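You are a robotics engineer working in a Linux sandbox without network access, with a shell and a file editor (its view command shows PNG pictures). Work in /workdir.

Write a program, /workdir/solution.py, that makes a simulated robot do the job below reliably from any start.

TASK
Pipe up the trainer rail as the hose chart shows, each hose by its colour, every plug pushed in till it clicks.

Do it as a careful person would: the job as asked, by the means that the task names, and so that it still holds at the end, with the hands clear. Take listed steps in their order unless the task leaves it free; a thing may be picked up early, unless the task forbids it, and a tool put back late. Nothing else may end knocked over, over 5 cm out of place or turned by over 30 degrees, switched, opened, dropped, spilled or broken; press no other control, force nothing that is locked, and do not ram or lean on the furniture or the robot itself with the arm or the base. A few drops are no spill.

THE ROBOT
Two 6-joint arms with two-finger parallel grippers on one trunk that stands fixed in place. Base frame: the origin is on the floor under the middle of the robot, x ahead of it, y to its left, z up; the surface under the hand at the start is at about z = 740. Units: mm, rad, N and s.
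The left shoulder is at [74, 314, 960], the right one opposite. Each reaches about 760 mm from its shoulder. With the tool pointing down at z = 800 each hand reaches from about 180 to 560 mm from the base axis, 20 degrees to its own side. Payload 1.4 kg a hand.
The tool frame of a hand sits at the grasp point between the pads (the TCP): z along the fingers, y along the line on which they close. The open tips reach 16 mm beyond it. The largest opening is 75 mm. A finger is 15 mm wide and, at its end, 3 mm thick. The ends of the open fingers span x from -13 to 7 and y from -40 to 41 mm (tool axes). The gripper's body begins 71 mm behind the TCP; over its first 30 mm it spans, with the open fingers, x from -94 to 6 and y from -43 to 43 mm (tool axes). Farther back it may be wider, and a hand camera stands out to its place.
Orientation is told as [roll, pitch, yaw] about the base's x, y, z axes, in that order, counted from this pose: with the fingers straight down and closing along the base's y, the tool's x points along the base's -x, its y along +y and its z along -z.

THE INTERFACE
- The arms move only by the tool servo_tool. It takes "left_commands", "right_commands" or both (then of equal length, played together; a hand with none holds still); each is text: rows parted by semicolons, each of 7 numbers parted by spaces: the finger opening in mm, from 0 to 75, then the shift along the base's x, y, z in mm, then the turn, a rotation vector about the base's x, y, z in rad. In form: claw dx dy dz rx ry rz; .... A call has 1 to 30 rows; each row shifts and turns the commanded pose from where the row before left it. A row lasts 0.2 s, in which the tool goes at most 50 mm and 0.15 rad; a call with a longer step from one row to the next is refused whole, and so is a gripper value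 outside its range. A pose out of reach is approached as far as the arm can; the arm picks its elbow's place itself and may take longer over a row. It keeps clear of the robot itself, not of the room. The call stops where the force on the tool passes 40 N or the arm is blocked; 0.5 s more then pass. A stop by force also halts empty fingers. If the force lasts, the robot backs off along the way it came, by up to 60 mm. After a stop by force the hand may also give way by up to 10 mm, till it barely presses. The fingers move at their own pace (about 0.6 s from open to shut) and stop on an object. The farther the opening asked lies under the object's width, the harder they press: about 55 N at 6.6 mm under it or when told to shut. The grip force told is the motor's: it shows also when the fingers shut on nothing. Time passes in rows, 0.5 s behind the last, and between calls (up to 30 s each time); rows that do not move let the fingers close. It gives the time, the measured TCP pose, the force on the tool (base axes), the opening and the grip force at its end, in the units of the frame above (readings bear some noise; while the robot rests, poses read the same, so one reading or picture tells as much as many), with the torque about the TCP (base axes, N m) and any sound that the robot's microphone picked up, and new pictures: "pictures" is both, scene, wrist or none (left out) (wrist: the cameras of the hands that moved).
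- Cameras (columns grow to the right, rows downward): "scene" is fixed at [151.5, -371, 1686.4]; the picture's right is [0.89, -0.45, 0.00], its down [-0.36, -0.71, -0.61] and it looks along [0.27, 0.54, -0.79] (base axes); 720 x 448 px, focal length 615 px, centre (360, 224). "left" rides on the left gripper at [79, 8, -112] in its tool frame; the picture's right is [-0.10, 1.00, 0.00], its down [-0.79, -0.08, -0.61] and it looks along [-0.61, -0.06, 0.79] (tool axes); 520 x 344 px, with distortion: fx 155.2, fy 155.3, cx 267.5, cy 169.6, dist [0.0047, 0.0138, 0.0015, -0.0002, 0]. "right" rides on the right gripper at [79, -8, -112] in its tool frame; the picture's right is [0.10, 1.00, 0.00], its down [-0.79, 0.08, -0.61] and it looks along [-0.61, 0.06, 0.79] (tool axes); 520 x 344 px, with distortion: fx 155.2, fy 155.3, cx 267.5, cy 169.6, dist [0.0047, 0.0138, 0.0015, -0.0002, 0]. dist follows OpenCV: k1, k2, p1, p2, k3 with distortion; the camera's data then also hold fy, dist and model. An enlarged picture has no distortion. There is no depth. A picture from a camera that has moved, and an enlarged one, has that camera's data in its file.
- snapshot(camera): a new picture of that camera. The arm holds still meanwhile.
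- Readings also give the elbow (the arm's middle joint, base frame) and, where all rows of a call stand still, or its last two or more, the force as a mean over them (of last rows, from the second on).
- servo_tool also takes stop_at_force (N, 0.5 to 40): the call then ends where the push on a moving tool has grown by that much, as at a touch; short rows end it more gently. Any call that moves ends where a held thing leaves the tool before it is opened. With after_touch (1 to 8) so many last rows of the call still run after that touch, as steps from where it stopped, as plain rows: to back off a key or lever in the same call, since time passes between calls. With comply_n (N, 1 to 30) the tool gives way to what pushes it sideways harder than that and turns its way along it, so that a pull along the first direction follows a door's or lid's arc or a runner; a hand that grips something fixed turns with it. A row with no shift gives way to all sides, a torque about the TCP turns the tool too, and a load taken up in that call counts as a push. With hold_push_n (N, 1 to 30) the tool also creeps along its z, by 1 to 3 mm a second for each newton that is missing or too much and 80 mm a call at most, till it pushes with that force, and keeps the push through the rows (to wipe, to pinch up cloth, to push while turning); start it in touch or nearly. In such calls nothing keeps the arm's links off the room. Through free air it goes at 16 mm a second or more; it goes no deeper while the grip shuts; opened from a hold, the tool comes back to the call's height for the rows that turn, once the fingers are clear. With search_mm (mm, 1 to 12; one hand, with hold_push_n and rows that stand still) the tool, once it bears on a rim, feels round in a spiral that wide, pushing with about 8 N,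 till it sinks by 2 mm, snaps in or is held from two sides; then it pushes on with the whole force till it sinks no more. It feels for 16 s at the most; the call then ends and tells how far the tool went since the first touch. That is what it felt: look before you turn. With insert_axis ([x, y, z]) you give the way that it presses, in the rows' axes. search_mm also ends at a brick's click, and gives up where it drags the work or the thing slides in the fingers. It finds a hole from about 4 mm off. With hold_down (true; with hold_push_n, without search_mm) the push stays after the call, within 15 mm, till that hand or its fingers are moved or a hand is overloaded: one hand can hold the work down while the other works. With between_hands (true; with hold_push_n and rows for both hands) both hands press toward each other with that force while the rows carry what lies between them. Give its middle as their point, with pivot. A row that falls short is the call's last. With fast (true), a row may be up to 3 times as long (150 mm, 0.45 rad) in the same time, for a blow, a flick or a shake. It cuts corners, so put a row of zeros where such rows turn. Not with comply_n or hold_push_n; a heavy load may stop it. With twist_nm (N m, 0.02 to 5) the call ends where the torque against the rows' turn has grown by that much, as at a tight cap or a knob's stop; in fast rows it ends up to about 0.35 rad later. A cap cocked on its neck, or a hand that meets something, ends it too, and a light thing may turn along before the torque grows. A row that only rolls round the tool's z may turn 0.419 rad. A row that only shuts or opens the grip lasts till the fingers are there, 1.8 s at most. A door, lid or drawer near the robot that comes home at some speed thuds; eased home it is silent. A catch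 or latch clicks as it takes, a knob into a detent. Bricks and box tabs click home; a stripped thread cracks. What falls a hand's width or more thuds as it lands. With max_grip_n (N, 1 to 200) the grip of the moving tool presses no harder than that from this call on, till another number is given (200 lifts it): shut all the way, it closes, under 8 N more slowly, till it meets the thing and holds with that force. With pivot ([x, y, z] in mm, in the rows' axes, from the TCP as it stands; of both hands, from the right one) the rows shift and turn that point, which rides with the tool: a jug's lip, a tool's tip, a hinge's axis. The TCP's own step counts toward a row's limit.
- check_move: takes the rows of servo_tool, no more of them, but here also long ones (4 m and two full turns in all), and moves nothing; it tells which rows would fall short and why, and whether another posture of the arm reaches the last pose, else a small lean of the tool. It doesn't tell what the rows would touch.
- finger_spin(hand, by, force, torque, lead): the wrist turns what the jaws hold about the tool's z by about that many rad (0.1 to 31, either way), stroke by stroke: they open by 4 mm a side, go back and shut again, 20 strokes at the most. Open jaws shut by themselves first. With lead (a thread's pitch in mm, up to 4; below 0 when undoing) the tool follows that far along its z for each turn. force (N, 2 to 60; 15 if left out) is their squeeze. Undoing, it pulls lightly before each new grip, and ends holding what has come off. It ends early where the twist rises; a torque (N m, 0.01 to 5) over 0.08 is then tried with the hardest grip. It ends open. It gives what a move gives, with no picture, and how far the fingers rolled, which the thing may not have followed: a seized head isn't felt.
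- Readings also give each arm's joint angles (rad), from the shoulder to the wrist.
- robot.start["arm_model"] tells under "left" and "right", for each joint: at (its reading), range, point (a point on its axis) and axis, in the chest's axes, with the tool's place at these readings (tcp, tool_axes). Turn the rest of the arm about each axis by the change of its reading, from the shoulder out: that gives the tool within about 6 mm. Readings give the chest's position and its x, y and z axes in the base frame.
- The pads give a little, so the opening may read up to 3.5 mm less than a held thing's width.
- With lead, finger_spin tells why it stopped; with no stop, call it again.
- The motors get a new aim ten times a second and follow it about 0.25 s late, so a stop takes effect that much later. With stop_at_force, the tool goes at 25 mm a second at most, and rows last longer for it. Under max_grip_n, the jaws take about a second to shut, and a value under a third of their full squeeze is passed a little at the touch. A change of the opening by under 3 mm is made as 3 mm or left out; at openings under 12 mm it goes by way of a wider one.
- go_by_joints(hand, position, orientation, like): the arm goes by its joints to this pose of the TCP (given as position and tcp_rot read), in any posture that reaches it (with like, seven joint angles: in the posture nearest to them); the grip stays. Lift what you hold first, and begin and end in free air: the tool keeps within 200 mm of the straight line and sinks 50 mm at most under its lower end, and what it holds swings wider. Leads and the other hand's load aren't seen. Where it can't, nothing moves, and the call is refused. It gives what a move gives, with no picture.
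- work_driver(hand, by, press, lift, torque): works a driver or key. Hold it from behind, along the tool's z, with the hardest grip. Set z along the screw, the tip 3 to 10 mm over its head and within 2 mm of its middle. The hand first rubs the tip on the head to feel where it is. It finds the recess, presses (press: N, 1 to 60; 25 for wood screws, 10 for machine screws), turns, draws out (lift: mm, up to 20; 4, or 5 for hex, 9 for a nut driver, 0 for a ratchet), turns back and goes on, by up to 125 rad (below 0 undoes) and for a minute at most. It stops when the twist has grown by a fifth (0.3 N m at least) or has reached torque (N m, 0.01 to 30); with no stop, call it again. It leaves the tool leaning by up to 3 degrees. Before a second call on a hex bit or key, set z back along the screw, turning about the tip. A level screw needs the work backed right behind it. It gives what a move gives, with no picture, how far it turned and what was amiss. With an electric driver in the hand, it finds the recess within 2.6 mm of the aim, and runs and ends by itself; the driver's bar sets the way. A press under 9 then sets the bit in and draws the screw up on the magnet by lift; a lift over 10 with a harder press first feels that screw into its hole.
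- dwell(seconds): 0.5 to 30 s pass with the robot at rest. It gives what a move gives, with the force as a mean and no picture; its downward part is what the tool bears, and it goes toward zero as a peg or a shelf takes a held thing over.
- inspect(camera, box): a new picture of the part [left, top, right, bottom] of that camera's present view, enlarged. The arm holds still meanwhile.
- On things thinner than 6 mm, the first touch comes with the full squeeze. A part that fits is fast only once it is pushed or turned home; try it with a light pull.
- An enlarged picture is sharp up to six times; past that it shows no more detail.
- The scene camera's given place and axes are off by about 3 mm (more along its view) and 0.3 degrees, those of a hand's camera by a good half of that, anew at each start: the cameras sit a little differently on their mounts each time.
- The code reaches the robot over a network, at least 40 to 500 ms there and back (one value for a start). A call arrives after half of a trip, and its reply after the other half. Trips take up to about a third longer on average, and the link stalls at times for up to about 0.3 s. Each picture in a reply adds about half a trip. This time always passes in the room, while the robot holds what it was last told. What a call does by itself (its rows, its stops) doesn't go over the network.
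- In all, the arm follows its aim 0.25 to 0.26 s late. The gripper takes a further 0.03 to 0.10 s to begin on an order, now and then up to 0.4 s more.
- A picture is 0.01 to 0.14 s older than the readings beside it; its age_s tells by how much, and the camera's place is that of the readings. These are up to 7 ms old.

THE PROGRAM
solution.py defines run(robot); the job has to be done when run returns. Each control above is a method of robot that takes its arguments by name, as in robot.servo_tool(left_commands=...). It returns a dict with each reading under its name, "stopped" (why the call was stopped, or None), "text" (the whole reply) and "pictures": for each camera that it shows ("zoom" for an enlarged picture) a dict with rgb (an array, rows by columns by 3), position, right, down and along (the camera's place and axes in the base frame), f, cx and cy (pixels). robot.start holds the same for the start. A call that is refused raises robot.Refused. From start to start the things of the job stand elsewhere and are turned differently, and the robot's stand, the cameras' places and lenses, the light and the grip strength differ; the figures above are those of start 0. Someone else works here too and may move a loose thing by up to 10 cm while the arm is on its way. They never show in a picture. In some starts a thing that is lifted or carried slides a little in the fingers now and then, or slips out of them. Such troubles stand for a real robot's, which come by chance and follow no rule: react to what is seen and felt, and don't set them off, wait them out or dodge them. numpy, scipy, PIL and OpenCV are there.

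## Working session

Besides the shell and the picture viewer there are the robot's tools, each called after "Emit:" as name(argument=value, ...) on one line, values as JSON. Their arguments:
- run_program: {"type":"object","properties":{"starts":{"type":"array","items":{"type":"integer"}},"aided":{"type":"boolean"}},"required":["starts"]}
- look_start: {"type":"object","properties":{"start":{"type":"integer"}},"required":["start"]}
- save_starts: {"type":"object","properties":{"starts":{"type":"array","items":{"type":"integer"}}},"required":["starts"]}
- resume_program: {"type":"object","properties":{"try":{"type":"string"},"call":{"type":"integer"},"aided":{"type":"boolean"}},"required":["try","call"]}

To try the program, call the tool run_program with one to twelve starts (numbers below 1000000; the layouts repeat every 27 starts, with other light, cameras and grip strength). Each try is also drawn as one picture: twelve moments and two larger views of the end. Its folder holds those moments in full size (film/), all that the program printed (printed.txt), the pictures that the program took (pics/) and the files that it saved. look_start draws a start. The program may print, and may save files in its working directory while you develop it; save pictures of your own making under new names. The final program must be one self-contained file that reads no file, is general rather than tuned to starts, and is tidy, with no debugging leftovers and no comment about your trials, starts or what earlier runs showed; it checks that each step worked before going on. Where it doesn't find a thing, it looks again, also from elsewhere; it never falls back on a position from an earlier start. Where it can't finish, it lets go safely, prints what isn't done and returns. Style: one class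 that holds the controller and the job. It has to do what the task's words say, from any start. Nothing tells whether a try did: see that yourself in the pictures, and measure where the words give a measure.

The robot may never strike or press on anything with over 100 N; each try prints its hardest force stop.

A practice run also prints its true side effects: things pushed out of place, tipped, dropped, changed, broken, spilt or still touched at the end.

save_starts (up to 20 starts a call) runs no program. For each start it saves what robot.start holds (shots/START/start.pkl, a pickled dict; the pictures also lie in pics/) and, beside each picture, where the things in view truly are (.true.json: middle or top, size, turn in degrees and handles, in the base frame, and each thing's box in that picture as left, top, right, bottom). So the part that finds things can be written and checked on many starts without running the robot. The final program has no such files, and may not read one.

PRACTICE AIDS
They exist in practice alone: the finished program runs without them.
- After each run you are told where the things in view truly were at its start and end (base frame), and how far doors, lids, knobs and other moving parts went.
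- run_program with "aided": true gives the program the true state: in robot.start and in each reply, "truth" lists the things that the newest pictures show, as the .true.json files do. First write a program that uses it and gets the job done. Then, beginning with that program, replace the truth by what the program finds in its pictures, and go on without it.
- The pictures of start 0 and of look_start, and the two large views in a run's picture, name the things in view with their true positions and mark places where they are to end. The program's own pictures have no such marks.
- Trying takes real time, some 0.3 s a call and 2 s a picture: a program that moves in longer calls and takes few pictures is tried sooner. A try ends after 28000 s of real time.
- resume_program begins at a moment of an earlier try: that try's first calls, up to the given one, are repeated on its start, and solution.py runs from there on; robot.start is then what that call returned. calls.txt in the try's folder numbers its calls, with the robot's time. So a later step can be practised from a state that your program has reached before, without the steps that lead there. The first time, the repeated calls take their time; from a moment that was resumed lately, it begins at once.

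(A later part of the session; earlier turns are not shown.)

```bash
cd /workdir; cat dev/tail.py; cat dev/mk.sh; cat dev/sb.py; ls runs | tail -8
```

```text
import pickle, time, copy, os, traceback
np.set_printoptions(suppress=True, linewidth=200)
R1 = lambda a, n=1: np.round(a, n).tolist()
def place(F): return '(%.0f %.0f %.0f a%.0f)' % (*F[:3, 3], np.degrees(heading(F)))
_refit, _fitcam = refit_plug, fit_camera
LAST = {}
def refit_plug(*a, **k):
    r = _refit(*a, **k); LAST['fit'] = r; return r
def fit_camera(*a, **k):
    r = _fitcam(*a, **k); LAST.setdefault('all', []).append(r[2]); return r
class Counter:
    def __init__(s, robot): s.r = robot; s.n = 0; s.start = robot.start; s.Refused = robot.Refused
    def __getattr__(s, k):
        f = getattr(s.r, k)
        def g(**kw):
            s.n += 1; return f(**kw)
        return g
class Dev(HoseFitter):
    SKIP = ('robot', 'views', 'states', 'lens', 'arms', 'reading', 'logf', 'tag')
    def __init__(self, robot, resume=None):
        robot = Counter(robot); self.views = []; self.states = []; self.logf = open('log.txt', 'w'); self.tag = ''
        if resume:
            D = pickle.load(open('/workdir/runs/%s/views.pkl' % resume, 'rb'))
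            st = min(D['states'], key=lambda s: abs(s['reading']['clock'] - robot.start['clock']))
            self.__dict__.update(D['fixed']); self.__dict__.update(st); self.robot = robot; robot.n = st['calls']
        else: super().__init__(robot)
    def note(self, *w, loud=False):
        line = ' '.join(map(str, ('[%d %.0fs]' % (self.robot.n, self.reading['clock']),) + w))
        print(line, file=self.logf, flush=True)
        if loud: print(line)
    def save(self):
        st = copy.deepcopy({k: v for k, v in self.__dict__.items() if k not in self.SKIP}); st['litter'] = st['litter'].astype(np.int8)
        st['reading'] = {k: v for k, v in self.reading.items() if k not in ('pictures', 'arm_model')}; st['calls'] = self.robot.n
        self.states.append(st)
    def dump(self):
        pickle.dump(dict(states=self.states, fixed=dict(lens=self.lens, arms=self.arms), views=self.views), open('views.pkl', 'wb'))
    def servo(self, steps):
        ok = super().servo(steps); r = self.reading
        lag = gap_between(self.aim[self.hand], self.read_tool(self.hand))[:3]
        if not ok or r.get('heard') or np.linalg.norm(lag) > 9:
            extra = [l[:170] for l in r['text'].split('\n') if not l.startswith(('left_', 'right_', 'chest', 'clock', 'left joints', 'right joints', 'stops so far'))]
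            self.note('  servo', self.tag, 'lag', R1(lag, 0), 'F', r[self.hand + '_wrist_force'], extra)
        return ok
    def look(self, point, width):
        v = super().look(point, width)
        self.last = len(self.views)
        self.views.append(dict(call=self.robot.n, tag=self.tag, hand=self.hand, tool=self.tool(), gap=self.reading[self.hand + '_finger_gap'], filled=set(self.filled), held=copy.deepcopy(self.held),
                               png=cv2.imencode('.png', v['rgb'].astype(np.uint8))[1], **{k: v[k] for k in ('pose', 'f', 'centre', 'table', 'read')}))
        return v
    def register(self, views, search=False):
        a = views[0]['pose']; LAST['all'] = []; ok = super().register(views, search); m = max(LAST['all'], key=lambda m: (np.abs(m) < .6).sum()); d = gap_between(a, views[0]['pose'])
        for k, v in enumerate(views): self.views[k - len(views)]['pose'] = v['pose']
        self.reg = 'reg%s %d/%d d%.1f' % ('' if ok else ' FAIL', (np.abs(m) < .6).sum(), len(m), np.linalg.norm(d[:3]))
        if search: self.note(self.hand, self.reg)
        return ok
    def survey(self, viewpoint):
        self.save(); self.note('--- state', len(self.states) - 1); self.tag = 'survey'; super().survey(viewpoint)
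    def next_job(self, hoses, by_hose_alone):
        t = time.process_time(); job = super().next_job(hoses, by_hose_alone); self.save()
        self.note('plugs', ' '.join('%s%s%s%s' % (c[:3], list(h['span'] or ()), ''.join(place(p['frame']) for p in h['plugs']), ''.join({'<' + s['under'][:3] for s in h['stretches'] if s['under']})) for c, h in hoses.items()), 'missing', 10 - len(self.filled) - sum(len(h['plugs']) for h in hoses.values()))
        if job: self.note('JOB', job['part']['colour'], place(job['part']['frame']), job['hand'], 'P', job['pitch'], 'along', job['along'] if job['part']['reach'] < 0 else 'r%d' % job['part']['reach'], 'back' * job['backward'], '->', job['port'] if 'port' in job else 'slot %d yaw %.1f' % (job['slot'], job['yaw']) if 'slot' in job else place(job['spot']), 'cost %.0f' % job['cost'], 'cpu %.1f' % (time.process_time() - t))
        else: self.note('NO JOB')
        return job
    def pick(self, job):
        self.tag = 'pick'; ok = super().pick(job)
        self.note('  pick', ok, self.reg, 'gap', self.reading[self.hand + '_finger_gap'], 'tool', place(self.tool()), 'pad', self.held and R1(apply(np.linalg.inv(self.held['frame']), (-1, 0, 11))))
        return ok
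    def follow(self, *a):
        self.tag = 'carry'; ok = super().follow(*a)
        if not ok: self.note('  carry FAILED gap', self.reading[self.hand + '_finger_gap'])
        return ok
    def watch(self, port):
        self.tag = 'watch'; tip = super().watch(port); G = self.held['frame']; self.views[-2]['plug'] = LAST['fit'][0]
        self.note('  watch', None if tip is None else R1(tip), 'share %.2f' % LAST['fit'][1], self.reg, 'pad', R1(apply(np.linalg.inv(G), (-1, 0, 11))), 'P %.2f' % np.arctan2(G[2, 0], -G[0, 0]), 'trim', R1(self.trim))
        return tip
    def peck(self, port): self.tag = 'peck'; super().peck(port)
    def push(self, port, *a):
        self.tag = 'push'; ok = super().push(port, *a); self.note('  push', a, ok, 'tip', R1(apply(self.tool() @ self.held['frame'], PLUG_TIP * X) - PORTS[port])); return ok
    def depth_in(self, port):
        self.tag = 'depth'; d = super().depth_in(port); self.views[-2]['plug'] = LAST['fit'][0]; self.note('  depth', port, d and round(d, 1), 'share %.2f' % LAST['fit'][1], self.reg); return d
    def do(self, job, plugs):
        n = len(self.setbacks); super().do(job, plugs)
        if len(self.setbacks) > n: self.note('  SETBACK')
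def run(robot):
    s = Dev(robot, RESUME)
    try:
        if RESUME: s.pipe_up(); s.park()
        else: s.run()
    except Exception: print(traceback.format_exc()[-1500:])
    finally:
        s.note('filled', len(s.filled), 'setbacks', len(s.setbacks), 'shifts', len(s.shifts), 'sounds', s.sounds, 'cpu %.0f' % time.process_time(), loud=True); s.dump()
#!/bin/bash
cd /workdir; { cat dev/sol.py dev/tail.py; if [ -n "$1" ]; then echo "RESUME='$1'"; else echo "RESUME=None"; fi; [ -n "$2" ] && echo "$2"; } > solution.py; python3 -m py_compile solution.py
"""sb.py RUNPREFIX... : print the jobs that ended in a setback, compressed"""
import sys,glob,re
N=int(sys.argv[1])
for pre in sys.argv[2:]:
  for f in sorted(glob.glob('/workdir/runs/%s*/log.txt'%pre)):
    print('==',f.split('/')[-2]); blocks=re.split(r'(?m)^(?=.*JOB)',open(f).read())
    for b in blocks:
        if 'SETBACK' not in b and 'NO JOB' not in b: continue
        L=[re.sub(r' \d+s\] *',']',l) for l in b.split('\n') if l and not re.search('plugs|state|SETBACK|filled',l)]
        if sum('watch [-7' in l or 'watch [-6' in l or 'watch [-8' in l for l in L)>6: print(L[0][:70],'LOOPBUG'); continue
        if len(L)>N: L=L[:N//2+1]+['...']+L[-N//2+1:]
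        print('\n  '.join(re.sub(r', ',' ',l)[:200] for l in L))
025_start4
025_start5
025_start6
026_start26
027_start1
027_start26
027_start4
027_start6
```

Emit:
run_program(starts=[29,30,34,38,44,47])

```text
start 29: the program ran to its end; ended at 662 s after 445 calls; force stops 0; side effects: none; picture: runs/028_start29/film.png
truly, at the start (base frame, mm): red hose middle [359.0, 43.0, 746.0]; red hose plug middle [414.0, 139.0, 748.0], turned -63.0 degrees; red hose plug middle [472.0, 36.0, 748.0], turned -62.0 degrees; blue hose middle [322.0, 330.0, 744.0]; blue hose plug middle [428.0, 364.0, 748.0], turned -104.0 degrees; blue hose plug middle [401.0, 251.0, 748.0], turned -104.0 degrees; yellow hose middle [358.0, 170.0, 744.0]; yellow hose plug middle [465.0, 203.0, 748.0], turned -104.0 degrees; yellow hose plug middle [437.0, 90.0, 748.0], turned -103.0 degrees; green hose middle [404.0, -282.0, 744.0]; green hose plug middle [489.0, -211.0, 748.0], turned -82.0 degrees; green hose plug middle [506.0, -326.0, 748.0], turned -82.0 degrees; black hose middle [405.0, -90.0, 744.0]; black hose plug middle [505.0, -40.0, 748.0], turned -95.0 degrees; black hose plug middle [495.0, -156.0, 748.0], turned -95.0 degrees
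truly, at the end (base frame, mm): red hose middle [436.0, 380.0, 773.0]; red hose plug middle [531.0, 330.0, 782.0], turned 90.0 degrees; red hose plug middle [531.0, 430.0, 782.0], turned 90.0 degrees; blue hose middle [438.0, 215.0, 766.0]; blue hose plug middle [531.0, 280.0, 782.0], turned -90.0 degrees; blue hose plug middle [531.0, 150.0, 782.0], turned -90.0 degrees; yellow hose middle [448.0, 130.0, 766.0]; yellow hose plug middle [531.0, 230.0, 782.0], turned -90.0 degrees; yellow hose plug middle [531.0, 30.0, 782.0], turned -90.0 degrees; green hose middle [447.0, 0.0, 769.0]; green hose plug middle [531.0, 100.0, 782.0], turned -90.0 degrees; green hose plug middle [531.0, -100.0, 782.0], turned -90.0 degrees; black hose middle [446.0, -119.0, 771.0]; black hose plug middle [531.0, -20.0, 782.0], turned -90.0 degrees; black hose plug middle [531.0, -220.0, 782.0], turned -90.0 degrees
[445 661s] filled 10 setbacks 0 shifts 2 sounds snapsnapsnapsnapsnapsnapsnapsnapsnapsnap cpu 26

start 30: the program ran to its end; ended at 720 s after 470 calls; force stops 0; side effects: none; picture: runs/028_start30/film.png
truly, at the start (base frame, mm): red hose middle [359.0, -70.0, 744.0]; red hose plug middle [436.0, 2.0, 748.0], turned -81.0 degrees; red hose plug middle [455.0, -112.0, 748.0], turned -81.0 degrees; blue hose middle [326.0, 421.0, 744.0]; blue hose plug middle [434.0, 447.0, 748.0], turned -108.0 degrees; blue hose plug middle [399.0, 337.0, 748.0], turned -108.0 degrees; yellow hose middle [360.0, 99.0, 744.0]; yellow hose plug middle [428.0, 173.0, 748.0], turned -66.0 degrees; yellow hose plug middle [475.0, 66.0, 748.0], turned -66.0 degrees; green hose middle [301.0, -271.0, 744.0]; green hose plug middle [412.0, -269.0, 748.0], turned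 -121.0 degrees; green hose plug middle [353.0, -369.0, 748.0], turned -121.0 degrees; black hose middle [224.0, 23.0, 739.0]; black hose plug middle [331.0, 54.0, 748.0], turned -105.0 degrees; black hose plug middle [300.0, -57.0, 748.0], turned -105.0 degrees
truly, at the end (base frame, mm): red hose middle [394.0, 329.0, 768.0]; red hose plug middle [481.0, 380.0, 782.0], turned -90.0 degrees; red hose plug middle [481.0, 280.0, 782.0], turned -90.0 degrees; blue hose middle [387.0, 164.0, 774.0]; blue hose plug middle [481.0, 100.0, 782.0], turned 90.0 degrees; blue hose plug middle [481.0, 230.0, 782.0], turned 91.0 degrees; yellow hose middle [399.0, 89.0, 767.0]; yellow hose plug middle [481.0, 180.0, 782.0], turned -90.0 degrees; yellow hose plug middle [481.0, -20.0, 782.0], turned -90.0 degrees; green hose middle [397.0, -50.0, 769.0]; green hose plug middle [481.0, 50.0, 782.0], turned -90.0 degrees; green hose plug middle [481.0, -150.0, 782.0], turned -90.0 degrees; black hose middle [397.0, -169.0, 770.0]; black hose plug middle [481.0, -70.0, 782.0], turned -90.0 degrees; black hose plug middle [481.0, -270.0, 782.0], turned -90.0 degrees
[470 720s] filled 10 setbacks 1 shifts 4 sounds snapsnapsnapsnapsnapsnapsnapsnapsnapsnap cpu 36

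start 34: the program ran to its end; ended at 374 s after 214 calls; force stops 0; side effects: black hose b is still touched; picture: runs/028_start34/film.png
truly, at the start (base frame, mm): red hose middle [414.0, 10.0, 744.0]; red hose plug middle [497.0, 85.0, 748.0], turned -79.0 degrees; red hose plug middle [519.0, -29.0, 748.0], turned -79.0 degrees; blue hose middle [294.0, 274.0, 744.0]; blue hose plug middle [397.0, 321.0, 748.0], turned -96.0 degrees; blue hose plug middle [379.0, 204.0, 748.0], turned -96.0 degrees; yellow hose middle [371.0, 243.0, 744.0]; yellow hose plug middle [466.0, 301.0, 748.0], turned -90.0 degrees; yellow hose plug middle [466.0, 185.0, 748.0], turned -90.0 degrees; green hose middle [337.0, -231.0, 744.0]; green hose plug middle [389.0, -133.0, 748.0], turned -59.0 degrees; green hose plug middle [448.0, -232.0, 748.0], turned -59.0 degrees; black hose middle [414.0, -55.0, 746.0]; black hose plug middle [502.0, 12.0, 748.0], turned -84.0 degrees; black hose plug middle [514.0, -103.0, 748.0], turned -84.0 degrees
truly, at the end (base frame, mm): red hose middle [361.0, 429.0, 744.0]; red hose plug middle [454.0, 481.0, 748.0], turned -95.0 degrees; red hose plug middle [456.0, 393.0, 748.0], turned -75.0 degrees; blue hose middle [294.0, 274.0, 744.0]; blue hose plug middle [397.0, 321.0, 748.0], turned -96.0 degrees; blue hose plug middle [379.0, 204.0, 748.0], turned -96.0 degrees; yellow hose middle [371.0, 243.0, 744.0]; yellow hose plug middle [466.0, 301.0, 748.0], turned -90.0 degrees; yellow hose plug middle [466.0, 185.0, 748.0], turned -90.0 degrees; green hose middle [447.0, -50.0, 767.0]; green hose plug middle [531.0, 50.0, 782.0], turned -90.0 degrees; green hose plug middle [531.0, -150.0, 782.0], turned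 -90.0 degrees; black hose middle [443.0, -170.0, 776.0]; black hose plug middle [531.0, -70.0, 782.0], turned -90.0 degrees; black hose plug middle [524.0, -271.0, 785.0], turned -89.0 degrees; hose chart middle [809.0, -3.0, 873.0], turned -94.0 degrees
                          ~~~~~~~~~~^^^^^^^^^^^^
  File "solution.py", line 1321, in do
    done = self.fit(job)
  File "solution.py", line 1284, in fit
    in_place = arrived and (self.seat(port) or not self.has_hold())
                            ~~~~~~~~~^^^^^^
  File "solution.py", line 1263, in seat
    if self.push(port, *pushes.pop(0)):
       ~~~~~~~~~^^^^^^^^^^^^^^^^^^^^^^
  File "solution.py", line 1458, in push
    self.tag = 'push'; ok = super().push(port, *a); self.note('  push', a, ok, 'tip', R1(apply(self.tool() @ self.held['frame'], PLUG_TIP * X) - PORTS[port])); return ok
                            ~~~~~~~~~~~~^^^^^^^^^^
  File "solution.py", line 1243, in push
    if not self.servo([gap_between(a, b) for a, b in zip([self.aim[self.hand], *aims], aims)]):
           ~~~~~~~~~~^^^^^^^^^^^^^^^^^^^^^^^^^^^^^^^^^^^^^^^^^^^^^^^^^^^^^^^^^^^^^^^^^^^^^^^^^
  File "solution.py", line 1418, in servo
    ok = super().servo(steps); r = self.reading
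  File "solution.py", line 750, in servo
    self.reading = self.robot.servo_tool(**{hand + "_commands": rows})
                   ~~~~~~~~~~~~~~~~~~~~~^^^^^^^^^^^^^^^^^^^^^^^^^^^^^^
  File "solution.py", line 1396, in g
    s.n += 1; return f(**kw)
                     ~^^^^^^
           ~~~~~~~~~~~~^^
Refused: row 1 steps farther than a row can; nothing moved

[214 372s] filled 3 setbacks 0 shifts 2 sounds snapsnapsnap cpu 15

start 38: the program ran to its end; ended at 50 s after 61 calls; force stops 0; side effects: none; picture: runs/028_start38/film.png
truly, at the start (base frame, mm): red hose middle [355.0, 62.0, 749.0]; red hose plug middle [459.0, 115.0, 748.0], turned -99.0 degrees; red hose plug middle [441.0, 1.0, 748.0], turned -99.0 degrees; blue hose middle [283.0, 164.0, 746.0]; blue hose plug middle [368.0, 236.0, 748.0], turned -81.0 degrees; blue hose plug middle [387.0, 121.0, 748.0], turned -82.0 degrees; yellow hose middle [328.0, 115.0, 744.0]; yellow hose plug middle [431.0, 159.0, 748.0], turned -98.0 degrees; yellow hose plug middle [414.0, 44.0, 748.0], turned -98.0 degrees; green hose middle [239.0, -395.0, 743.0]; green hose plug middle [336.0, -340.0, 748.0], turned -92.0 degrees; green hose plug middle [332.0, -456.0, 748.0], turned -92.0 degrees; black hose middle [350.0, -136.0, 744.0]; black hose plug middle [433.0, -62.0, 748.0], turned -80.0 degrees; black hose plug middle [454.0, -176.0, 748.0], turned -80.0 degrees
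truly, at the end (base frame, mm): red hose middle [355.0, 62.0, 749.0]; red hose plug middle [459.0, 115.0, 748.0], turned -99.0 degrees; red hose plug middle [441.0, 1.0, 748.0], turned -99.0 degrees; blue hose middle [283.0, 164.0, 746.0]; blue hose plug middle [368.0, 236.0, 748.0], turned -81.0 degrees; blue hose plug middle [387.0, 121.0, 748.0], turned -82.0 degrees; yellow hose middle [328.0, 115.0, 744.0]; yellow hose plug middle [431.0, 159.0, 748.0], turned -98.0 degrees; yellow hose plug middle [414.0, 44.0, 748.0], turned -98.0 degrees; green hose middle [239.0, -395.0, 743.0]; green hose plug middle [336.0, -340.0, 748.0], turned -92.0 degrees; green hose plug middle [332.0, -456.0, 748.0], turned -92.0 degrees; black hose middle [350.0, -136.0, 744.0]; black hose plug middle [433.0, -62.0, 748.0], turned -80.0 degrees; black hose plug middle [454.0, -176.0, 748.0], turned -80.0 degrees
Not done: the rail was not found.
[61 49s] filled 0 setbacks 0 shifts 0 sounds  cpu 4

start 44: the program ran to its end; ended at 648 s after 423 calls; force stops 1, the hardest at 40 N; side effects: none; picture: runs/028_start44/film.png
truly, at the start (base frame, mm): red hose middle [427.0, -116.0, 762.0]; red hose plug middle [472.0, -72.0, 748.0], turned -73.0 degrees; red hose plug middle [506.0, -182.0, 748.0], turned -73.0 degrees; blue hose middle [414.0, 388.0, 744.0]; blue hose plug middle [524.0, 407.0, 748.0], turned -112.0 degrees; blue hose plug middle [481.0, 299.0, 748.0], turned -112.0 degrees; yellow hose middle [343.0, 184.0, 744.0]; yellow hose plug middle [454.0, 192.0, 748.0], turned -117.0 degrees; yellow hose plug middle [401.0, 89.0, 748.0], turned -117.0 degrees; green hose middle [373.0, -342.0, 744.0]; green hose plug middle [483.0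, -324.0, 748.0], turned -112.0 degrees; green hose plug middle [440.0, -432.0, 748.0], turned -112.0 degrees; black hose middle [342.0, -10.0, 744.0]; black hose plug middle [453.0, 1.0, 748.0], turned -116.0 degrees; black hose plug middle [403.0, -103.0, 748.0], turned -116.0 degrees
truly, at the end (base frame, mm): red hose middle [404.0, 86.0, 765.0]; red hose plug middle [484.0, 106.0, 748.0], turned -100.0 degrees; red hose plug middle [380.0, -14.0, 750.0], turned -135.0 degrees; blue hose middle [359.0, 362.0, 744.0]; blue hose plug middle [454.0, 387.0, 748.0], turned -110.0 degrees; blue hose plug middle [449.0, 331.0, 748.0], turned -71.0 degrees; yellow hose middle [361.0, 208.0, 744.0]; yellow hose plug middle [440.0, 202.0, 748.0], turned -135.0 degrees; yellow hose plug middle [455.0, 174.0, 748.0], turned -79.0 degrees; green hose middle [377.0, 45.0, 744.0]; green hose plug middle [466.0, 57.0, 748.0], turned -109.0 degrees; green hose plug middle [473.0, 37.0, 748.0], turned -70.0 degrees; black hose middle [377.0, -616.0, 650.0]; black hose plug middle [378.0, -606.0, 481.0], turned 86.0 degrees; black hose plug middle [394.0, -523.0, 750.0], turned 65.0 degrees
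Not done: the red hose is not in supply OUT.
Not done: the red hose is not in valve P.
Not done: the blue hose is not in valve A.
Not done: the yellow hose is not in valve B.
Not done: the blue hose is not in throttle 1 IN.
Not done: the green hose is not in throttle 1 OUT.
Not done: the yellow hose is not in throttle 2 IN.
Not done: the black hose is not in throttle 2 OUT.
Not done: the green hose is not in cylinder REAR.
Not done: the black hose is not in cylinder FRONT.
[423 648s] filled 0 setbacks 10 shifts 13 sounds  cpu 70

start 47: the program ran to its end; ended at 620 s after 477 calls; force stops 0; side effects: none; picture: runs/028_start47/film.png
truly, at the start (base frame, mm): red hose middle [356.0, -155.0, 746.0]; red hose plug middle [396.0, -57.0, 748.0], turned -59.0 degrees; red hose plug middle [471.0, -144.0, 748.0], turned -53.0 degrees; blue hose middle [256.0, 189.0, 743.0]; blue hose plug middle [319.0, 281.0, 748.0], turned -66.0 degrees; blue hose plug middle [367.0, 175.0, 748.0], turned -66.0 degrees; yellow hose middle [359.0, 79.0, 744.0]; yellow hose plug middle [461.0, 126.0, 748.0], turned -97.0 degrees; yellow hose plug middle [447.0, 11.0, 748.0], turned -97.0 degrees; green hose middle [339.0, -331.0, 744.0]; green hose plug middle [437.0, -278.0, 748.0], turned -93.0 degrees; green hose plug middle [431.0, -394.0, 748.0], turned -93.0 degrees; black hose middle [346.0, -159.0, 744.0]; black hose plug middle [451.0, -111.0, 748.0], turned -97.0 degrees; black hose plug middle [430.0, -228.0, 748.0], turned -94.0 degrees
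truly, at the end (base frame, mm): red hose middle [387.0, 280.0, 766.0]; red hose plug middle [481.0, 330.0, 782.0], turned -90.0 degrees; red hose plug middle [481.0, 230.0, 782.0], turned -90.0 degrees; blue hose middle [389.0, 114.0, 764.0]; blue hose plug middle [481.0, 180.0, 782.0], turned -90.0 degrees; blue hose plug middle [481.0, 50.0, 782.0], turned -90.0 degrees; yellow hose middle [397.0, 30.0, 769.0]; yellow hose plug middle [481.0, 130.0, 782.0], turned -90.0 degrees; yellow hose plug middle [481.0, -70.0, 782.0], turned -90.0 degrees; green hose middle [397.0, -100.0, 770.0]; green hose plug middle [481.0, 0.0, 782.0], turned -90.0 degrees; green hose plug middle [481.0, -200.0, 782.0], turned -90.0 degrees; black hose middle [396.0, -219.0, 772.0]; black hose plug middle [481.0, -120.0, 782.0], turned -90.0 degrees; black hose plug middle [481.0, -320.0, 782.0], turned -90.0 degrees
[477 620s] filled 10 setbacks 0 shifts 4 sounds snapsnapsnapsnapsnapsnapsnapsnapsnapsnap cpu 34
```

```bash
cd /workdir; tail -22 runs/028_start34/log.txt | cut -c1-260; echo; cat runs/028_start38/log.txt | cut -c1-200; echo; python3 dev/sb.py 8 028_start30
```

```text
[149 265s] --- state 8
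[156 280s] plugs red[-7, 106](-90 11 6 a15)(-93 101 6 a-5) blu[-174, -48](-168 -174 7 a-6)(-150 -57 7 a-6) yel[-196, -79](-82 -195 9 a3)(-81 -79 8 a1)<blu bla[-821, -704](-99 -713 6 a-10)(-95 -816 7 a5) missing 0
[156 280s] JOB black (-99 -713 6 a-10) right P 0.5 along 0  -> 7 cost 0 cpu 0.0
[162 292s]   pick True reg 36/36 d0.5 gap 14.4 tool (-103 -711 18 a171) pad [3.2, 0.0, 0.2]
[169 302s]   watch [-17.4, 1.5, -2.4] share 0.67 reg 188/201 d1.0 pad [3.5, -0.6, 0.8] P 0.50 trim [0.0, 0.0, 0.0]
[172 305s]   watch [-4.8, 1.2, -1.2] share 0.63 reg 176/196 d0.4 pad [3.4, -0.1, 0.7] P 0.51 trim [0.0, 0.0, 0.0]
[175 310s]   watch [8.6, -0.2, 0.1] share 0.55 reg 176/188 d0.8 pad [3.4, 0.0, 1.0] P 0.51 trim [0.0, -0.8, 0.8]
[176 316s]   servo push lag [1.0, 2.0, -1.0] F [2.2, 0.6, -0.8] ['heard: snap']
[176 316s]   push (21, -4, 0) True tip [14.1, 0.4, 0.0]
[182 322s]   depth 7 15.1 share 0.71 reg 250/257 d0.5
[182 322s] --- state 10
[191 336s] plugs red[-7, 106](-90 11 6 a15)(-93 101 6 a-5) blu[-174, -48](-168 -174 7 a-6)(-150 -57 7 a-6) yel[-196, -79](-82 -195 9 a3)(-81 -79 8 a1)<blu bla[-661, -471](-120 -661 5 a-62) missing 0
[191 336s] JOB black (-120 -661 5 a-62) right P 0.5 along 0  -> 9 cost 0 cpu 0.0
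[196 346s]   pick True reg 43/43 d1.4 gap 14.1 tool (-125 -658 19 a119) pad [1.8, 0.0, 0.7]
[201 353s]   watch [-17.7, 1.2, 3.2] share 0.61 reg 91/97 d0.5 pad [1.6, -0.2, 0.2] P 0.51 trim [0.0, 0.0, 0.0]
[204 356s]   watch [-7.2, -0.3, 2.7] share 0.61 reg 66/70 d0.2 pad [1.6, -0.5, 0.3] P 0.52 trim [0.0, 0.0, 0.0]
[207 361s]   watch [8.6, -1.2, 10.0] share 0.48 reg 59/60 d0.6 pad [-0.1, -0.3, -2.2] P 0.28 trim [0.0, 0.2, -1.9]
[208 367s]   servo peck lag [2.0, -1.0, 10.0] F [1.3, 0.7, 2.0] []
[210 367s]   watch [9.7, -1.3, 9.2] share 0.60 reg 57/57 d0.7 pad [0.1, 0.2, -1.8] P 0.22 trim [0.0, 1.0, -4.0]
[211 372s]   servo peck lag [2.0, -2.0, 12.0] F [-6.7, 0.7, 3.5] []
[213 372s]   watch [8.3, 0.0, -0.6] share 0.65 reg 52/52 d0.7 pad [1.2, -0.6, 1.0] P 0.37 trim [0.0, 1.9, -6.1]
[214 372s] filled 3 setbacks 0 shifts 2 sounds snapsnapsnap cpu 15

[6 5s] right reg 580/581 d93.5
[9 7s] right reg 395/395 d3.3
[12 10s] right reg 482/487 d5.9
[15 12s] right reg 287/287 d0.7
[20 19s] left reg 168/180 d39.8
[24 22s] left reg FAIL 55/61 d0.0
[27 24s] left reg FAIL 51/57 d0.0
[30 27s] left reg FAIL 68/86 d0.0
[34 30s] left reg FAIL 68/96 d0.0
[37 32s] left reg 195/207 d1.8
[40 34s] left reg FAIL 51/90 d0.0
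[43 36s] left reg FAIL 47/61 d0.0
[46 38s] left reg FAIL 124/148 d0.0
[49 40s] left reg FAIL 33/45 d0.0
[52 42s] left reg FAIL 25/32 d0.0
[55 45s] left reg FAIL 321/379 d0.0
[58 47s] left reg FAIL 32/40 d0.0
[61 49s] left reg 174/192 d42.3
[61 49s] filled 0 setbacks 0 shifts 0 sounds  cpu 4

== 028_start30
[109]JOB black (-234 -524 8 a107) right P 0.15 along r170 back -> slot -830 yaw -1.6 cost 15 cpu 0.1
  [112]pick False reg FAIL 19/19 d0.0 gap 27.6 tool (-234 -521 63 a107) pad None
```

```bash
cd /workdir; grep -v "state" runs/028_start44/log.txt | cut -c1-330 | head -90
```

```text
[6 7s] right reg 438/449 d45.3
[9 9s] right reg 245/246 d2.5
[12 12s] right reg FAIL 205/245 d0.0
[15 15s] right reg 223/225 d0.8
[18 17s] right reg 341/346 d0.2
[23 24s] left reg FAIL 145/165 d0.0
[26 26s] left reg 381/382 d10.8
[29 28s] left reg 360/365 d9.2
[32 31s] left reg 358/358 d2.2
[35 33s] left reg 338/352 d0.8
[52 55s] plugs red[-521, -395](-74 -404 5 a17)(-40 -514 7 a17) blu[-29, 115](-22 79 7 a-23)(-65 -29 7 a-22) yel[-238, -92](-145 -238 6 a-27)(-92 -135 6 a-26) gre[-760, -618](-106 -760 7 a-22)(-63 -651 6 a-21) bla[-429, -285](-143 -429 5 a-26)(-93 -327 6 a-26) missing 0
[52 55s] JOB black (-231 -298 8 a34) right P 0.15 along r130  -> slot -840 yaw -1.6 cost 17 cpu 3.5
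[57 66s]   pick True reg 48/51 d0.7 gap 4.4 tool (-233 -297 20 a-142) pad [2.0, -0.0, 1.7]
[71 94s] plugs red[-521, -392](-74 -404 5 a22)(-40 -514 7 a17) blu[-29, 115](-22 79 7 a-23)(-65 -29 7 a-22) yel[-238, -92](-144 -238 6 a-27)(-92 -135 6 a-26) gre[-760, -618](-106 -760 7 a-22)(-62 -651 6 a-22) bla[-899, -421](-143 -429 5 a-26)(-147 -863 5 a62) missing 0
[71 94s] JOB green (-219 -657 8 a70) right P 0.15 along r160  -> slot -320 yaw 1.6 cost 2 cpu 3.1
[76 104s]   pick True reg 31/36 d0.3 gap 4.2 tool (-222 -659 18 a-106) pad [0.1, 0.0, -0.2]
[92 131s] plugs red[-521, -389](-76 -404 7 a21)(-40 -514 6 a17) blu[-29, 115](-22 79 7 a-23)(-65 -29 7 a-22) yel[-238, -92](-144 -238 5 a-28)(-92 -135 6 a-26) gre[-374, -266](-88 -287 7 a-18)(-99 -358 8 a16) bla[-900, -864](-147 -864 4 a63) missing 1
[92 131s] JOB red (-76 -404 7 a21) right P 0.5 along 0  -> (-95 -204 8 a0) cost 30 cpu 2.8
[95 137s]   pick False reg 232/240 d0.6 gap 26.4 tool (-82 -409 63 a-159) pad None
[97 140s]   SETBACK
[101 144s] plugs red[-521, -395](-75 -404 6 a21)(-40 -514 6 a17) blu[-29, 115](-22 79 7 a-23)(-65 -29 7 a-22) yel[-238, -92](-144 -238 5 a-28)(-92 -135 6 a-26) gre[-374, -266](-88 -287 7 a-18)(-98 -358 7 a16) bla[-900, -864](-147 -864 4 a63) missing 1
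[101 144s] JOB red (-40 -514 6 a17) right P 0.5 along 0  -> (-145 -314 8 a0) cost 30 cpu 2.8
[107 154s]   pick True reg 117/138 d0.5 gap 14.2 tool (-47 -516 17 a-162) pad [1.5, 0.0, -0.7]
[108 155s]   servo carry lag [-3.0, -1.0, -9.0] F [0.1, -1.1, -0.4] []
[120 171s] plugs red[-343, -269](-144 -317 8 a-14)(-116 -343 6 a-108) blu[-29, 115](-22 79 7 a-23)(-65 -29 7 a-22) yel[-238, -92](-144 -238 6 a-25)(-92 -135 6 a-26) gre[-320, -238](-71 -293 6 a6)<bla<red bla[-900, -864](-147 -864 4 a63) missing 2
[120 171s] JOB black (-147 -864 4 a63) right P 0.5 along 0  -> 7 cost 0 cpu 0.0
[126 181s]   pick True reg 40/40 d0.5 gap 14.2 tool (-154 -865 19 a-118) pad [-0.7, -0.0, 0.5]
[130 188s]   servo carry lag [-20.0, -61.0, -14.0] F [-2.3, -13.5, -1.6] []
[131 192s]   carry FAILED gap 14.2
[133 195s]   SETBACK
[142 204s] plugs red[-345, -269](-145 -321 9 a-13)(-115 -345 5 a-110) blu[-29, 115](-22 79 7 a-23)(-65 -29 7 a-22) yel[-238, -92](-144 -238 6 a-25)(-92 -135 6 a-26) gre[-320, -238](-71 -293 6 a6)<bla<red bla[-903, -860](-148 -860 7 a63) missing 2
[142 204s] JOB red (-176 -293 8 a71) left P 0.15 along r130  -> slot 190 yaw 1.6 cost 19 cpu 0.1
[146 212s]   pick False reg 71/73 d1.5 gap 26.8 tool (-174 -296 64 a-109) pad None
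[148 215s]   SETBACK
[152 220s] plugs red[-345, -270](-145 -321 10 a-14)(-116 -345 6 a-110) blu[-29, 115](-22 79 7 a-23)(-65 -29 7 a-22) yel[-238, -92](-145 -238 6 a-26)(-92 -135 6 a-26) gre[-319, -239](-72 -294 7 a3)<red bla[-903, -860](-148 -860 7 a63) missing 2
[152 220s] JOB black (-148 -860 7 a63) right P 0.62 along -4  -> 7 cost 27 cpu 0.2
[159 232s]   pick True reg 39/39 d0.5 gap 14.4 tool (-155 -867 19 a-117) pad [-3.7, 0.0, -0.2]
[163 240s]   servo carry lag [-18.0, -62.0, -17.0] F [-3.4, -12.6, -2.2] []
[164 244s]   carry FAILED gap 14.2
[166 247s]   SETBACK
[175 256s] plugs red[-345, -270](-145 -321 10 a-14)(-116 -345 6 a-110) blu[-29, 115](-22 79 7 a-23)(-65 -29 7 a-22) yel[-238, -92](-145 -238 6 a-26)(-92 -135 6 a-26) gre[-320, -239](-71 -293 6 a6)<red bla[-902, -859](-146 -859 6 a65) missing 2
[175 256s] JOB blue (-177 74 8 a73) left P 0.15 along r160  -> slot 0 yaw 1.6 cost 2 cpu 0.4
[181 266s]   pick True reg FAIL 0/0 d0.0 gap 4.2 tool (-181 74 18 a-107) pad [1.0, -0.0, 0.2]
[193 287s] plugs red[-345, -270](-145 -321 10 a-14)(-116 -345 6 a-110) blu[-50, 52](-91 -26 7 a19)(-95 13 6 a-30) yel[-238, -91](-145 -238 6 a-26)(-92 -135 7 a-26) gre[-320, -239](-71 -293 6 a6)<red bla[-902, -859](-146 -859 6 a65) missing 2
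[193 287s] JOB blue (-233 7 8 a-93) left P 0.15 along r160  -> slot 0 yaw -1.6 cost 11 cpu 0.5
[198 295s]   pick True reg 25/26 d0.8 gap 4.0 tool (-234 10 19 a84) pad [-0.2, 0.0, 0.2]
[208 313s] plugs red[-345, -270](-145 -321 10 a-14)(-116 -345 6 a-110) blu[-57, 62](-95 62 7 a1)(-84 -40 6 a14) yel[-238, -92](-145 -238 6 a-26)(-91 -135 6 a-25) gre[-320, -239](-71 -293 6 a6)<red bla[-902, -859](-146 -859 6 a65) missing 2
[208 313s] JOB red (-148 -324 8 a161) left P 0.15 along r180 back -> slot 160 yaw 1.6 cost 40 cpu 0.5
[216 322s]   pick False reg 169/176 d1.1 gap 14.4 tool (-151 -323 20 a-179) pad [-1.5, 0.0, 2.0]
[218 325s]   SETBACK
[222 329s] plugs red[-353, -283](-180 -353 7 a-69)(-111 -345 8 a-101) blu[-57, 62](-95 62 7 a1)(-84 -40 6 a14) yel[-238, -92](-145 -238 7 a-27)(-91 -135 6 a-25) gre[-330, -243](-85 -271 8 a-16)(-74 -294 7 a18)<red bla[-902, -859](-146 -859 6 a65) missing 1
[222 329s] JOB yellow (-228 -104 8 a32) left P 0.15 along r130  -> slot -150 yaw 1.6 cost 10 cpu 1.8
[227 337s]   pick True reg 69/69 d0.5 gap 4.4 tool (-231 -105 19 a-144) pad [0.2, -0.0, 0.5]
[237 357s] plugs red[-354, -283](-179 -354 6 a-69)(-109 -347 5 a-102) blu[-57, 62](-95 62 7 a1)(-84 -40 6 a14) yel[-210, -104](-113 -107 8 a-3)(-76 -178 7 a22) gre[-330, -242](-84 -270 8 a-20)(-74 -294 7 a18)<red bla[-902, -859](-146 -859 6 a65) missing 1
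[237 357s] JOB yellow (-231 -182 8 a113) left P 0.15 along r160 back -> slot -150 yaw -1.6 cost 12 cpu 1.7
[242 366s]   pick True reg 68/78 d0.2 gap 4.4 tool (-235 -181 19 a117) pad [0.4, -0.0, 0.4]
[252 385s] plugs red[-354, -283](-179 -354 6 a-69)(-111 -345 8 a-101) blu[-57, 62](-95 62 7 a1)(-84 -40 6 a14) yel[-197, -87](-91 -180 8 a16)(-95 -106 6 a-15) gre[-330, -242](-84 -270 7 a-20)(-74 -294 7 a18)<red bla[-902, -859](-146 -859 6 a65) missing 1
[252 385s] JOB red (-111 -345 8 a-101) left P 0.5 along 0  -> (-70 -225 8 a0) cost 43 cpu 2.4
[257 395s]   pick True reg 143/153 d1.1 gap 14.4 tool (-112 -341 19 a80) pad [-0.4, 0.1, 1.9]
[269 412s] plugs red[-372, -224](-167 -347 7 a-50)(-75 -229 7 a-7) blu[-57, 62](-95 62 7 a1)(-84 -40 6 a14) yel[-197, -86](-95 -106 7 a-15)(-91 -180 8 a16) gre[-330, -242](-74 -295 7 a21)(-83 -270 7 a-20)<red bla[-902, -859](-146 -859 6 a65) missing 1
[269 412s] JOB red (-80 -229 8 a168) left P 0.15 along r170 back -> slot 160 yaw 1.6 cost 28 cpu 0.3
[281 423s]   servo pick lag [2.0, -2.0, 17.0] F [1.9, -1.1, 1.5] []
[282 424s]   servo pick lag [2.0, -1.0, 9.0] F [-1.0, 0.5, 3.6] []
[282 424s]   pick False reg 184/188 d1.0 gap 14.0 tool (-78 -224 23 a156) pad [-3.2, -0.0, 4.4]
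[284 426s]   SETBACK
[290 432s] plugs red[-367, -220](-165 -346 7 a-52)(-71 -228 6 a-16) blu[-57, 62](-95 62 7 a1)(-84 -40 6 a14) yel[-197, -87](-95 -106 6 a-16)(-91 -180 7 a17) gre[-330, -240](-84 -269 7 a-21)(-74 -295 7 a21)<red bla[-902, -859](-146 -859 6 a65) missing 1
[290 432s] JOB red (-118 -223 8 a-158) left P 0.15 along r130 back -> slot 160 yaw 1.6 cost 30 cpu 0.3
[298 440s]   servo pick lag [-1.0, 4.0, 12.0] F [-0.8, 1.3, 9.2] []
[299 446s]   servo pick lag [4.0, -6.0, 11.0] F [-0.6, 0.2, 3.2] []
[299 446s]   pick True reg 180/182 d0.3 gap 4.6 tool (-113 -242 24 a-170) pad [-2.4, -0.1, 5.1]
[300 448s]   servo carry lag [0.0, 0.0, 0.0] F [-2.0, 0.0, -1.8] ['stopped in row 6 (left hand): the held thing left the tool; the commanded pose is now the measured one']
[300 448s]   carry FAILED gap 0.0
[302 450s]   SETBACK
[312 462s] plugs red[-359, -220](-165 -340 8 a-49)(-62 -223 6 a-10) blu[-57, 61](-95 61 7 a1)(-84 -40 7 a14) yel[-197, -87](-90 -181 7 a17)(-95 -106 7 a-16) gre[-330, -242](-80 -271 7 a-20)(-73 -295 7 a21)<red bla[-902, -859](-146 -859 6 a65) missing 1
[312 462s] JOB blue (-232 -1 8 a-82) left P 0.15 along r160  -> slot 10 yaw -1.6 cost 21 cpu 1.5
[317 470s]   servo pick lag [0.0, 0.0, 0.0] F [1.0, -0.1, 0.3] ['stopped in row 1 (left hand): the force on the tool passed its limit at 40 N (the readings are from after the stop); the commanded pose is now the measured one']
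[317 470s]   pick False reg 67/69 d0.3 gap 20.0 tool (-234 2 20 a91) pad [-0.6, 0.0, 2.1]
[319 473s]   SETBACK
[325 480s] plugs red[-359, -220](-165 -340 8 a-49)(-62 -223 6 a-10) blu[-55, 61](-101 61 7 a1)(-87 -40 6 a10) yel[-197, -87](-90 -181 7 a16)(-95 -106 6 a-15) gre[-330, -242](-80 -271 7 a-20)(-73 -295 7 a21)<red bla[-902, -859](-146 -859 6 a65) missing 1
[325 480s] JOB red (-159 -349 8 a135) left P 0.15 along r190 back -> slot 160 yaw 1.6 cost 48 cpu 1.5
[330 488s]   pick False reg 83/83 d0.5 gap 14.4 tool (-161 -348 19 a132) pad [-1.1, -0.0, 0.7]
[332 491s]   SETBACK
[338 498s] plugs red[-359, -219](-164 -339 8 a-49)(-61 -223 5 a-10) blu[-55, 61](-101 61 7 a1)(-87 -40 6 a10) yel[-197, -87](-95 -106 6 a-16)(-90 -181 7 a15) gre[-329, -242](-80 -271 7 a-20)(-74 -295 7 a20)<red bla[-902, -859](-146 -859 6 a65) missing 1
[338 498s] JOB yellow (-235 -139 8 a-89) left P 0.15 along r160  -> slot -140 yaw -1.6 cost 21 cpu 1.8
[343 507s]   pick True reg 38/43 d0.3 gap 4.0 tool (-237 -137 19 a84) pad [0.0, 0.0, 0.4]
[353 525s] plugs red[-359, -219](-164 -339 8 a-49)(-62 -223 6 a-10) blu[-55, 61](-101 61 7 a1)(-87 -40 6 a10) yel[-193, -79](-103 -87 6 a-8)(-85 -175 7 a16) gre[-329, -241](-81 -271 7 a-20)(-74 -295 7 a20)<red bla[-902, -859](-146 -859 6 a65) missing 1
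[353 525s] JOB black (-146 -859 6 a65) right P 0.38 along 0  -> 7 cost 53 cpu 1.9
[360 538s]   pick True reg FAIL 11/11 d0.0 gap 14.4 tool (-151 -860 18 a-117) pad [-0.3, 0.0, -1.6]
[364 545s]   servo carry lag [-18.0, -62.0, -13.0] F [-0.9, -13.7, -2.1] []
[365 550s]   carry FAILED gap 14.4
```

View /workdir/runs/028_start44/film.png

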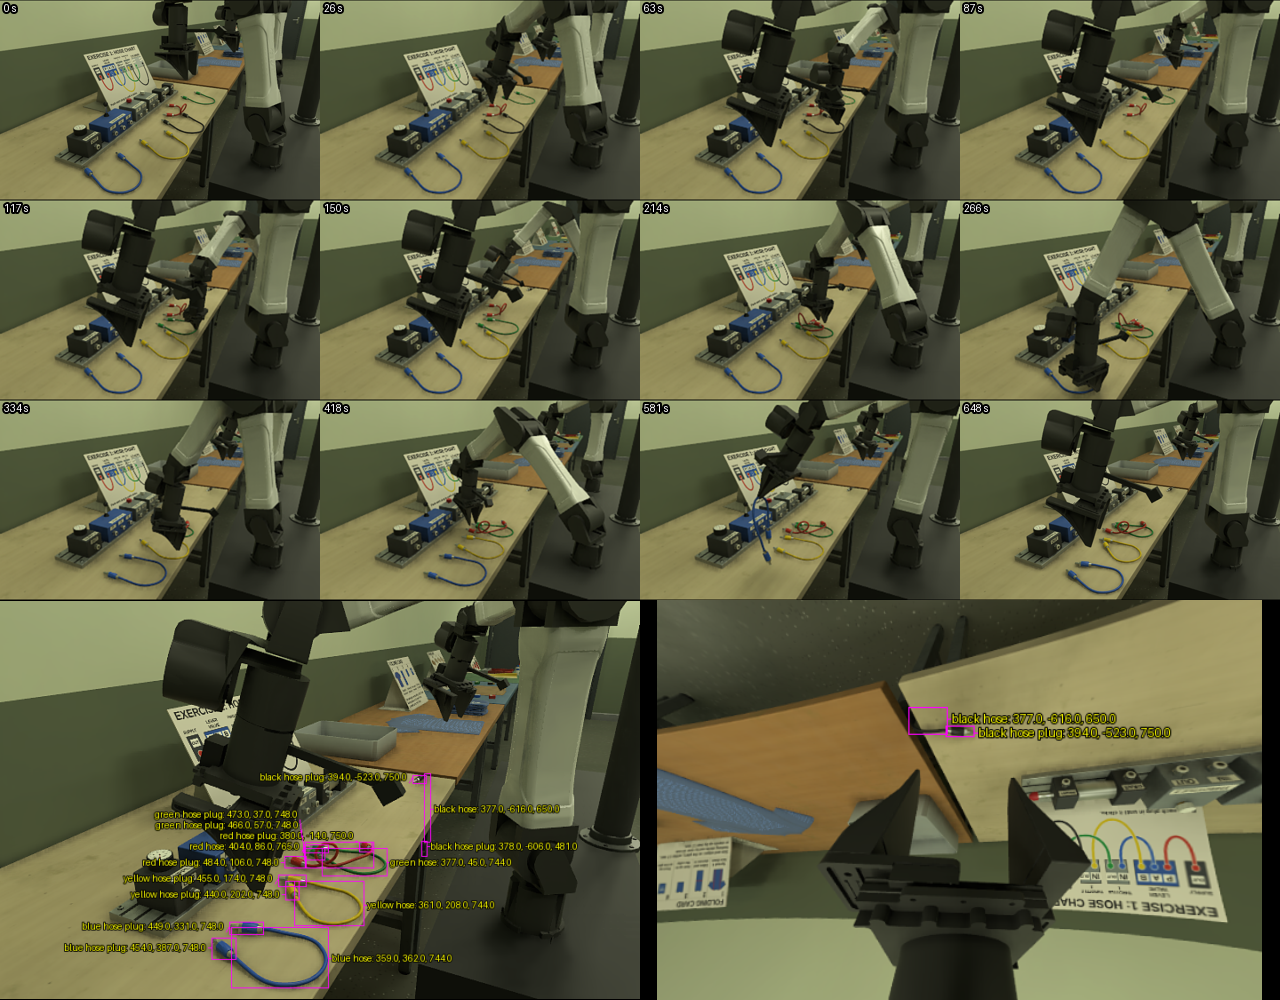

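```bash
cd /workdir; cat dev/vw.py | head -60; cat dev/rv.py; ls runs/028_start44/film
```

```text
"""vw.py RUN map [states] | RUN calls a b c"""
import pickle,sys,glob
from sol import *
def loadv(v):
    v=dict(v); rgb=cv2.imdecode(v['png'],1).astype(np.float32); v['rgb']=rgb; v['soft']=cv2.GaussianBlur(rgb,(0,0),.7); v['tints']={}; v['hidden']=np.zeros(rgb.shape[:2],np.float32)
    v['grey']=v['soft'][...,:2].mean(2)
    for sd in (1,-1): paint_out(v,apply(v['tool'],finger_points(v['gap'],sd)))
    for plug in [in_port(p,HOME) for p in v['filled']]+([v['tool']@v['held']['frame']] if v['held'] else []):
        if depth(v,plug[:3,3])>60:
            for c,_ in PLUG_PARTS: paint_out(v,apply(plug,c*[1,1.2,1.2]))
    return v
def load(run):
    return pickle.load(open(glob.glob('/workdir/runs/%s*/views.pkl'%run)[0],'rb'))
def mosaic(D,call,sc=1.6):
    V={}
    for v in D['views']:
        if v['tag']=='survey' and v['call']<=call: V[np.abs(STATIONS-v['pose'][1,3]).argmin()]=v
    xs,ys=np.mgrid[50:-290:-sc,270:-890:-sc]; P=np.stack([xs,ys,0*xs+5],-1); out=np.zeros(xs.shape+(3,),np.uint8); k=np.abs(ys[0][:,None]-STATIONS).argmin(1)
    for i,v in V.items():
        v=dict(v,rgb=cv2.imdecode(v['png'],1))
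        if (k==i).any(): out[:,k==i]=sample(v['rgb'],project(v,P[:,k==i]))
    return np.ascontiguousarray(out)
def grid(ims,cols):
    ims=ims+[0*ims[0]]*(-len(ims)%cols); return np.vstack([np.hstack(ims[k:k+cols]) for k in range(0,len(ims),cols)])
def shot(v):
    v=loadv(v); im=np.ascontiguousarray(v['rgb'].astype(np.uint8))
    if 'plug' in v:
        pts,_=body_border(v,v['plug'])
        for p in project(v,apply(v['plug'],np.vstack([pts,[[32,0,0]]]))): cv2.circle(im,tuple(int(round(a-.5)) for a in p),0,(255,0,255),-1)
    im=np.ascontiguousarray(im[::-1,::-1]); cv2.putText(im,'%d %s'%(v['call'],v['tag']),(3,14),0,.5,(255,255,255)); return cv2.resize(im,(520,346))
if __name__=='__main__':
    D=load(sys.argv[1])
    if sys.argv[2]=='map':
        ks=list(map(int,sys.argv[3:])) or range(0,len(D['states'])-1,2); ims=[]
        for k in ks:
            st=D['states'][k+1]; im=mosaic(D,st['calls']); cv2.putText(im,'state %d call %d'%(k,st['calls']),(3,14),0,.5,(255,255,255)); ims.append(im)
        out=grid(ims,2)
    else:
        cs=list(map(int,sys.argv[3:]))
        out=grid([shot(min(D['views'],key=lambda v:abs(v['call']-c))) for c in cs],min(3,len(cs)))
    cv2.imwrite('/workdir/dev/m.png',out[...,::-1])
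"""rv.py RUN calls: rail edges overlay"""
from vw import *
D=load(sys.argv[1]); ims=[]
for c in map(int,sys.argv[2:]):
    v=min(D['views'],key=lambda v:abs(v['call']-c)); v=loadv(v); im=np.ascontiguousarray(v['rgb'].astype(np.uint8))
    for p in project(v,EDGE_POINTS[depth(v,EDGE_POINTS)>30]): cv2.circle(im,tuple(int(round(a-.5)) for a in p),0,(255,0,255),-1)
    im=np.ascontiguousarray(im[::-1,::-1]); cv2.putText(im,'%d %s'%(v['call'],v['tag']),(3,14),0,.5,(255,255,255)); ims.append(cv2.resize(im,(520,346)))
cv2.imwrite('m.png',grid(ims,min(3,len(ims)))[...,::-1])
00_0s.png
01_26s.png
02_63s.png
03_87s.png
04_117s.png
05_150s.png
06_214s.png
07_266s.png
08_334s.png
09_418s.png
10_581s.png
11_648s.png
```

```bash
cd /workdir/dev; python3 vw.py 028_start44 map 0 2 4 6 8 10
```

```text
(no output)
```

View /workdir/dev/m.png

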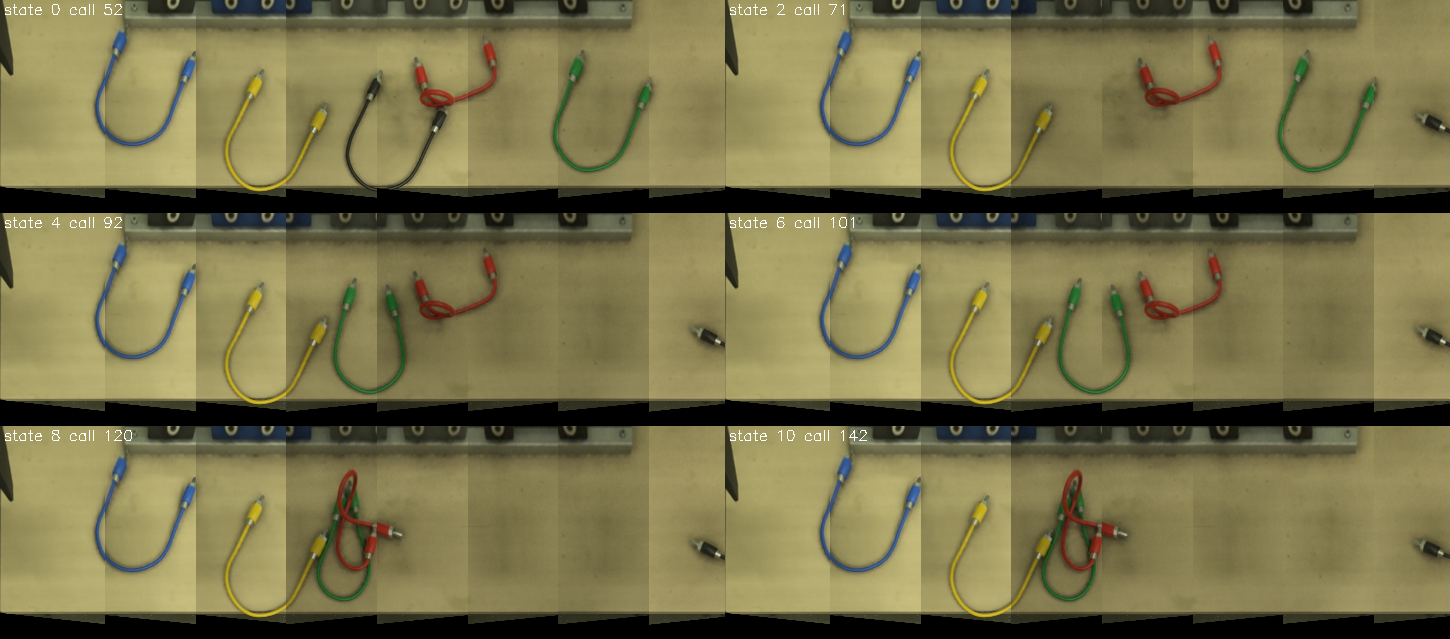

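```bash
cd /workdir/dev; python3 vw.py 028_start34 calls 203 206 209 212 200 207; cp m.png m1.png; python3 rv.py 028_start38 19 20 23 24 26 27 29 30 33
```

```text
(no output)
```

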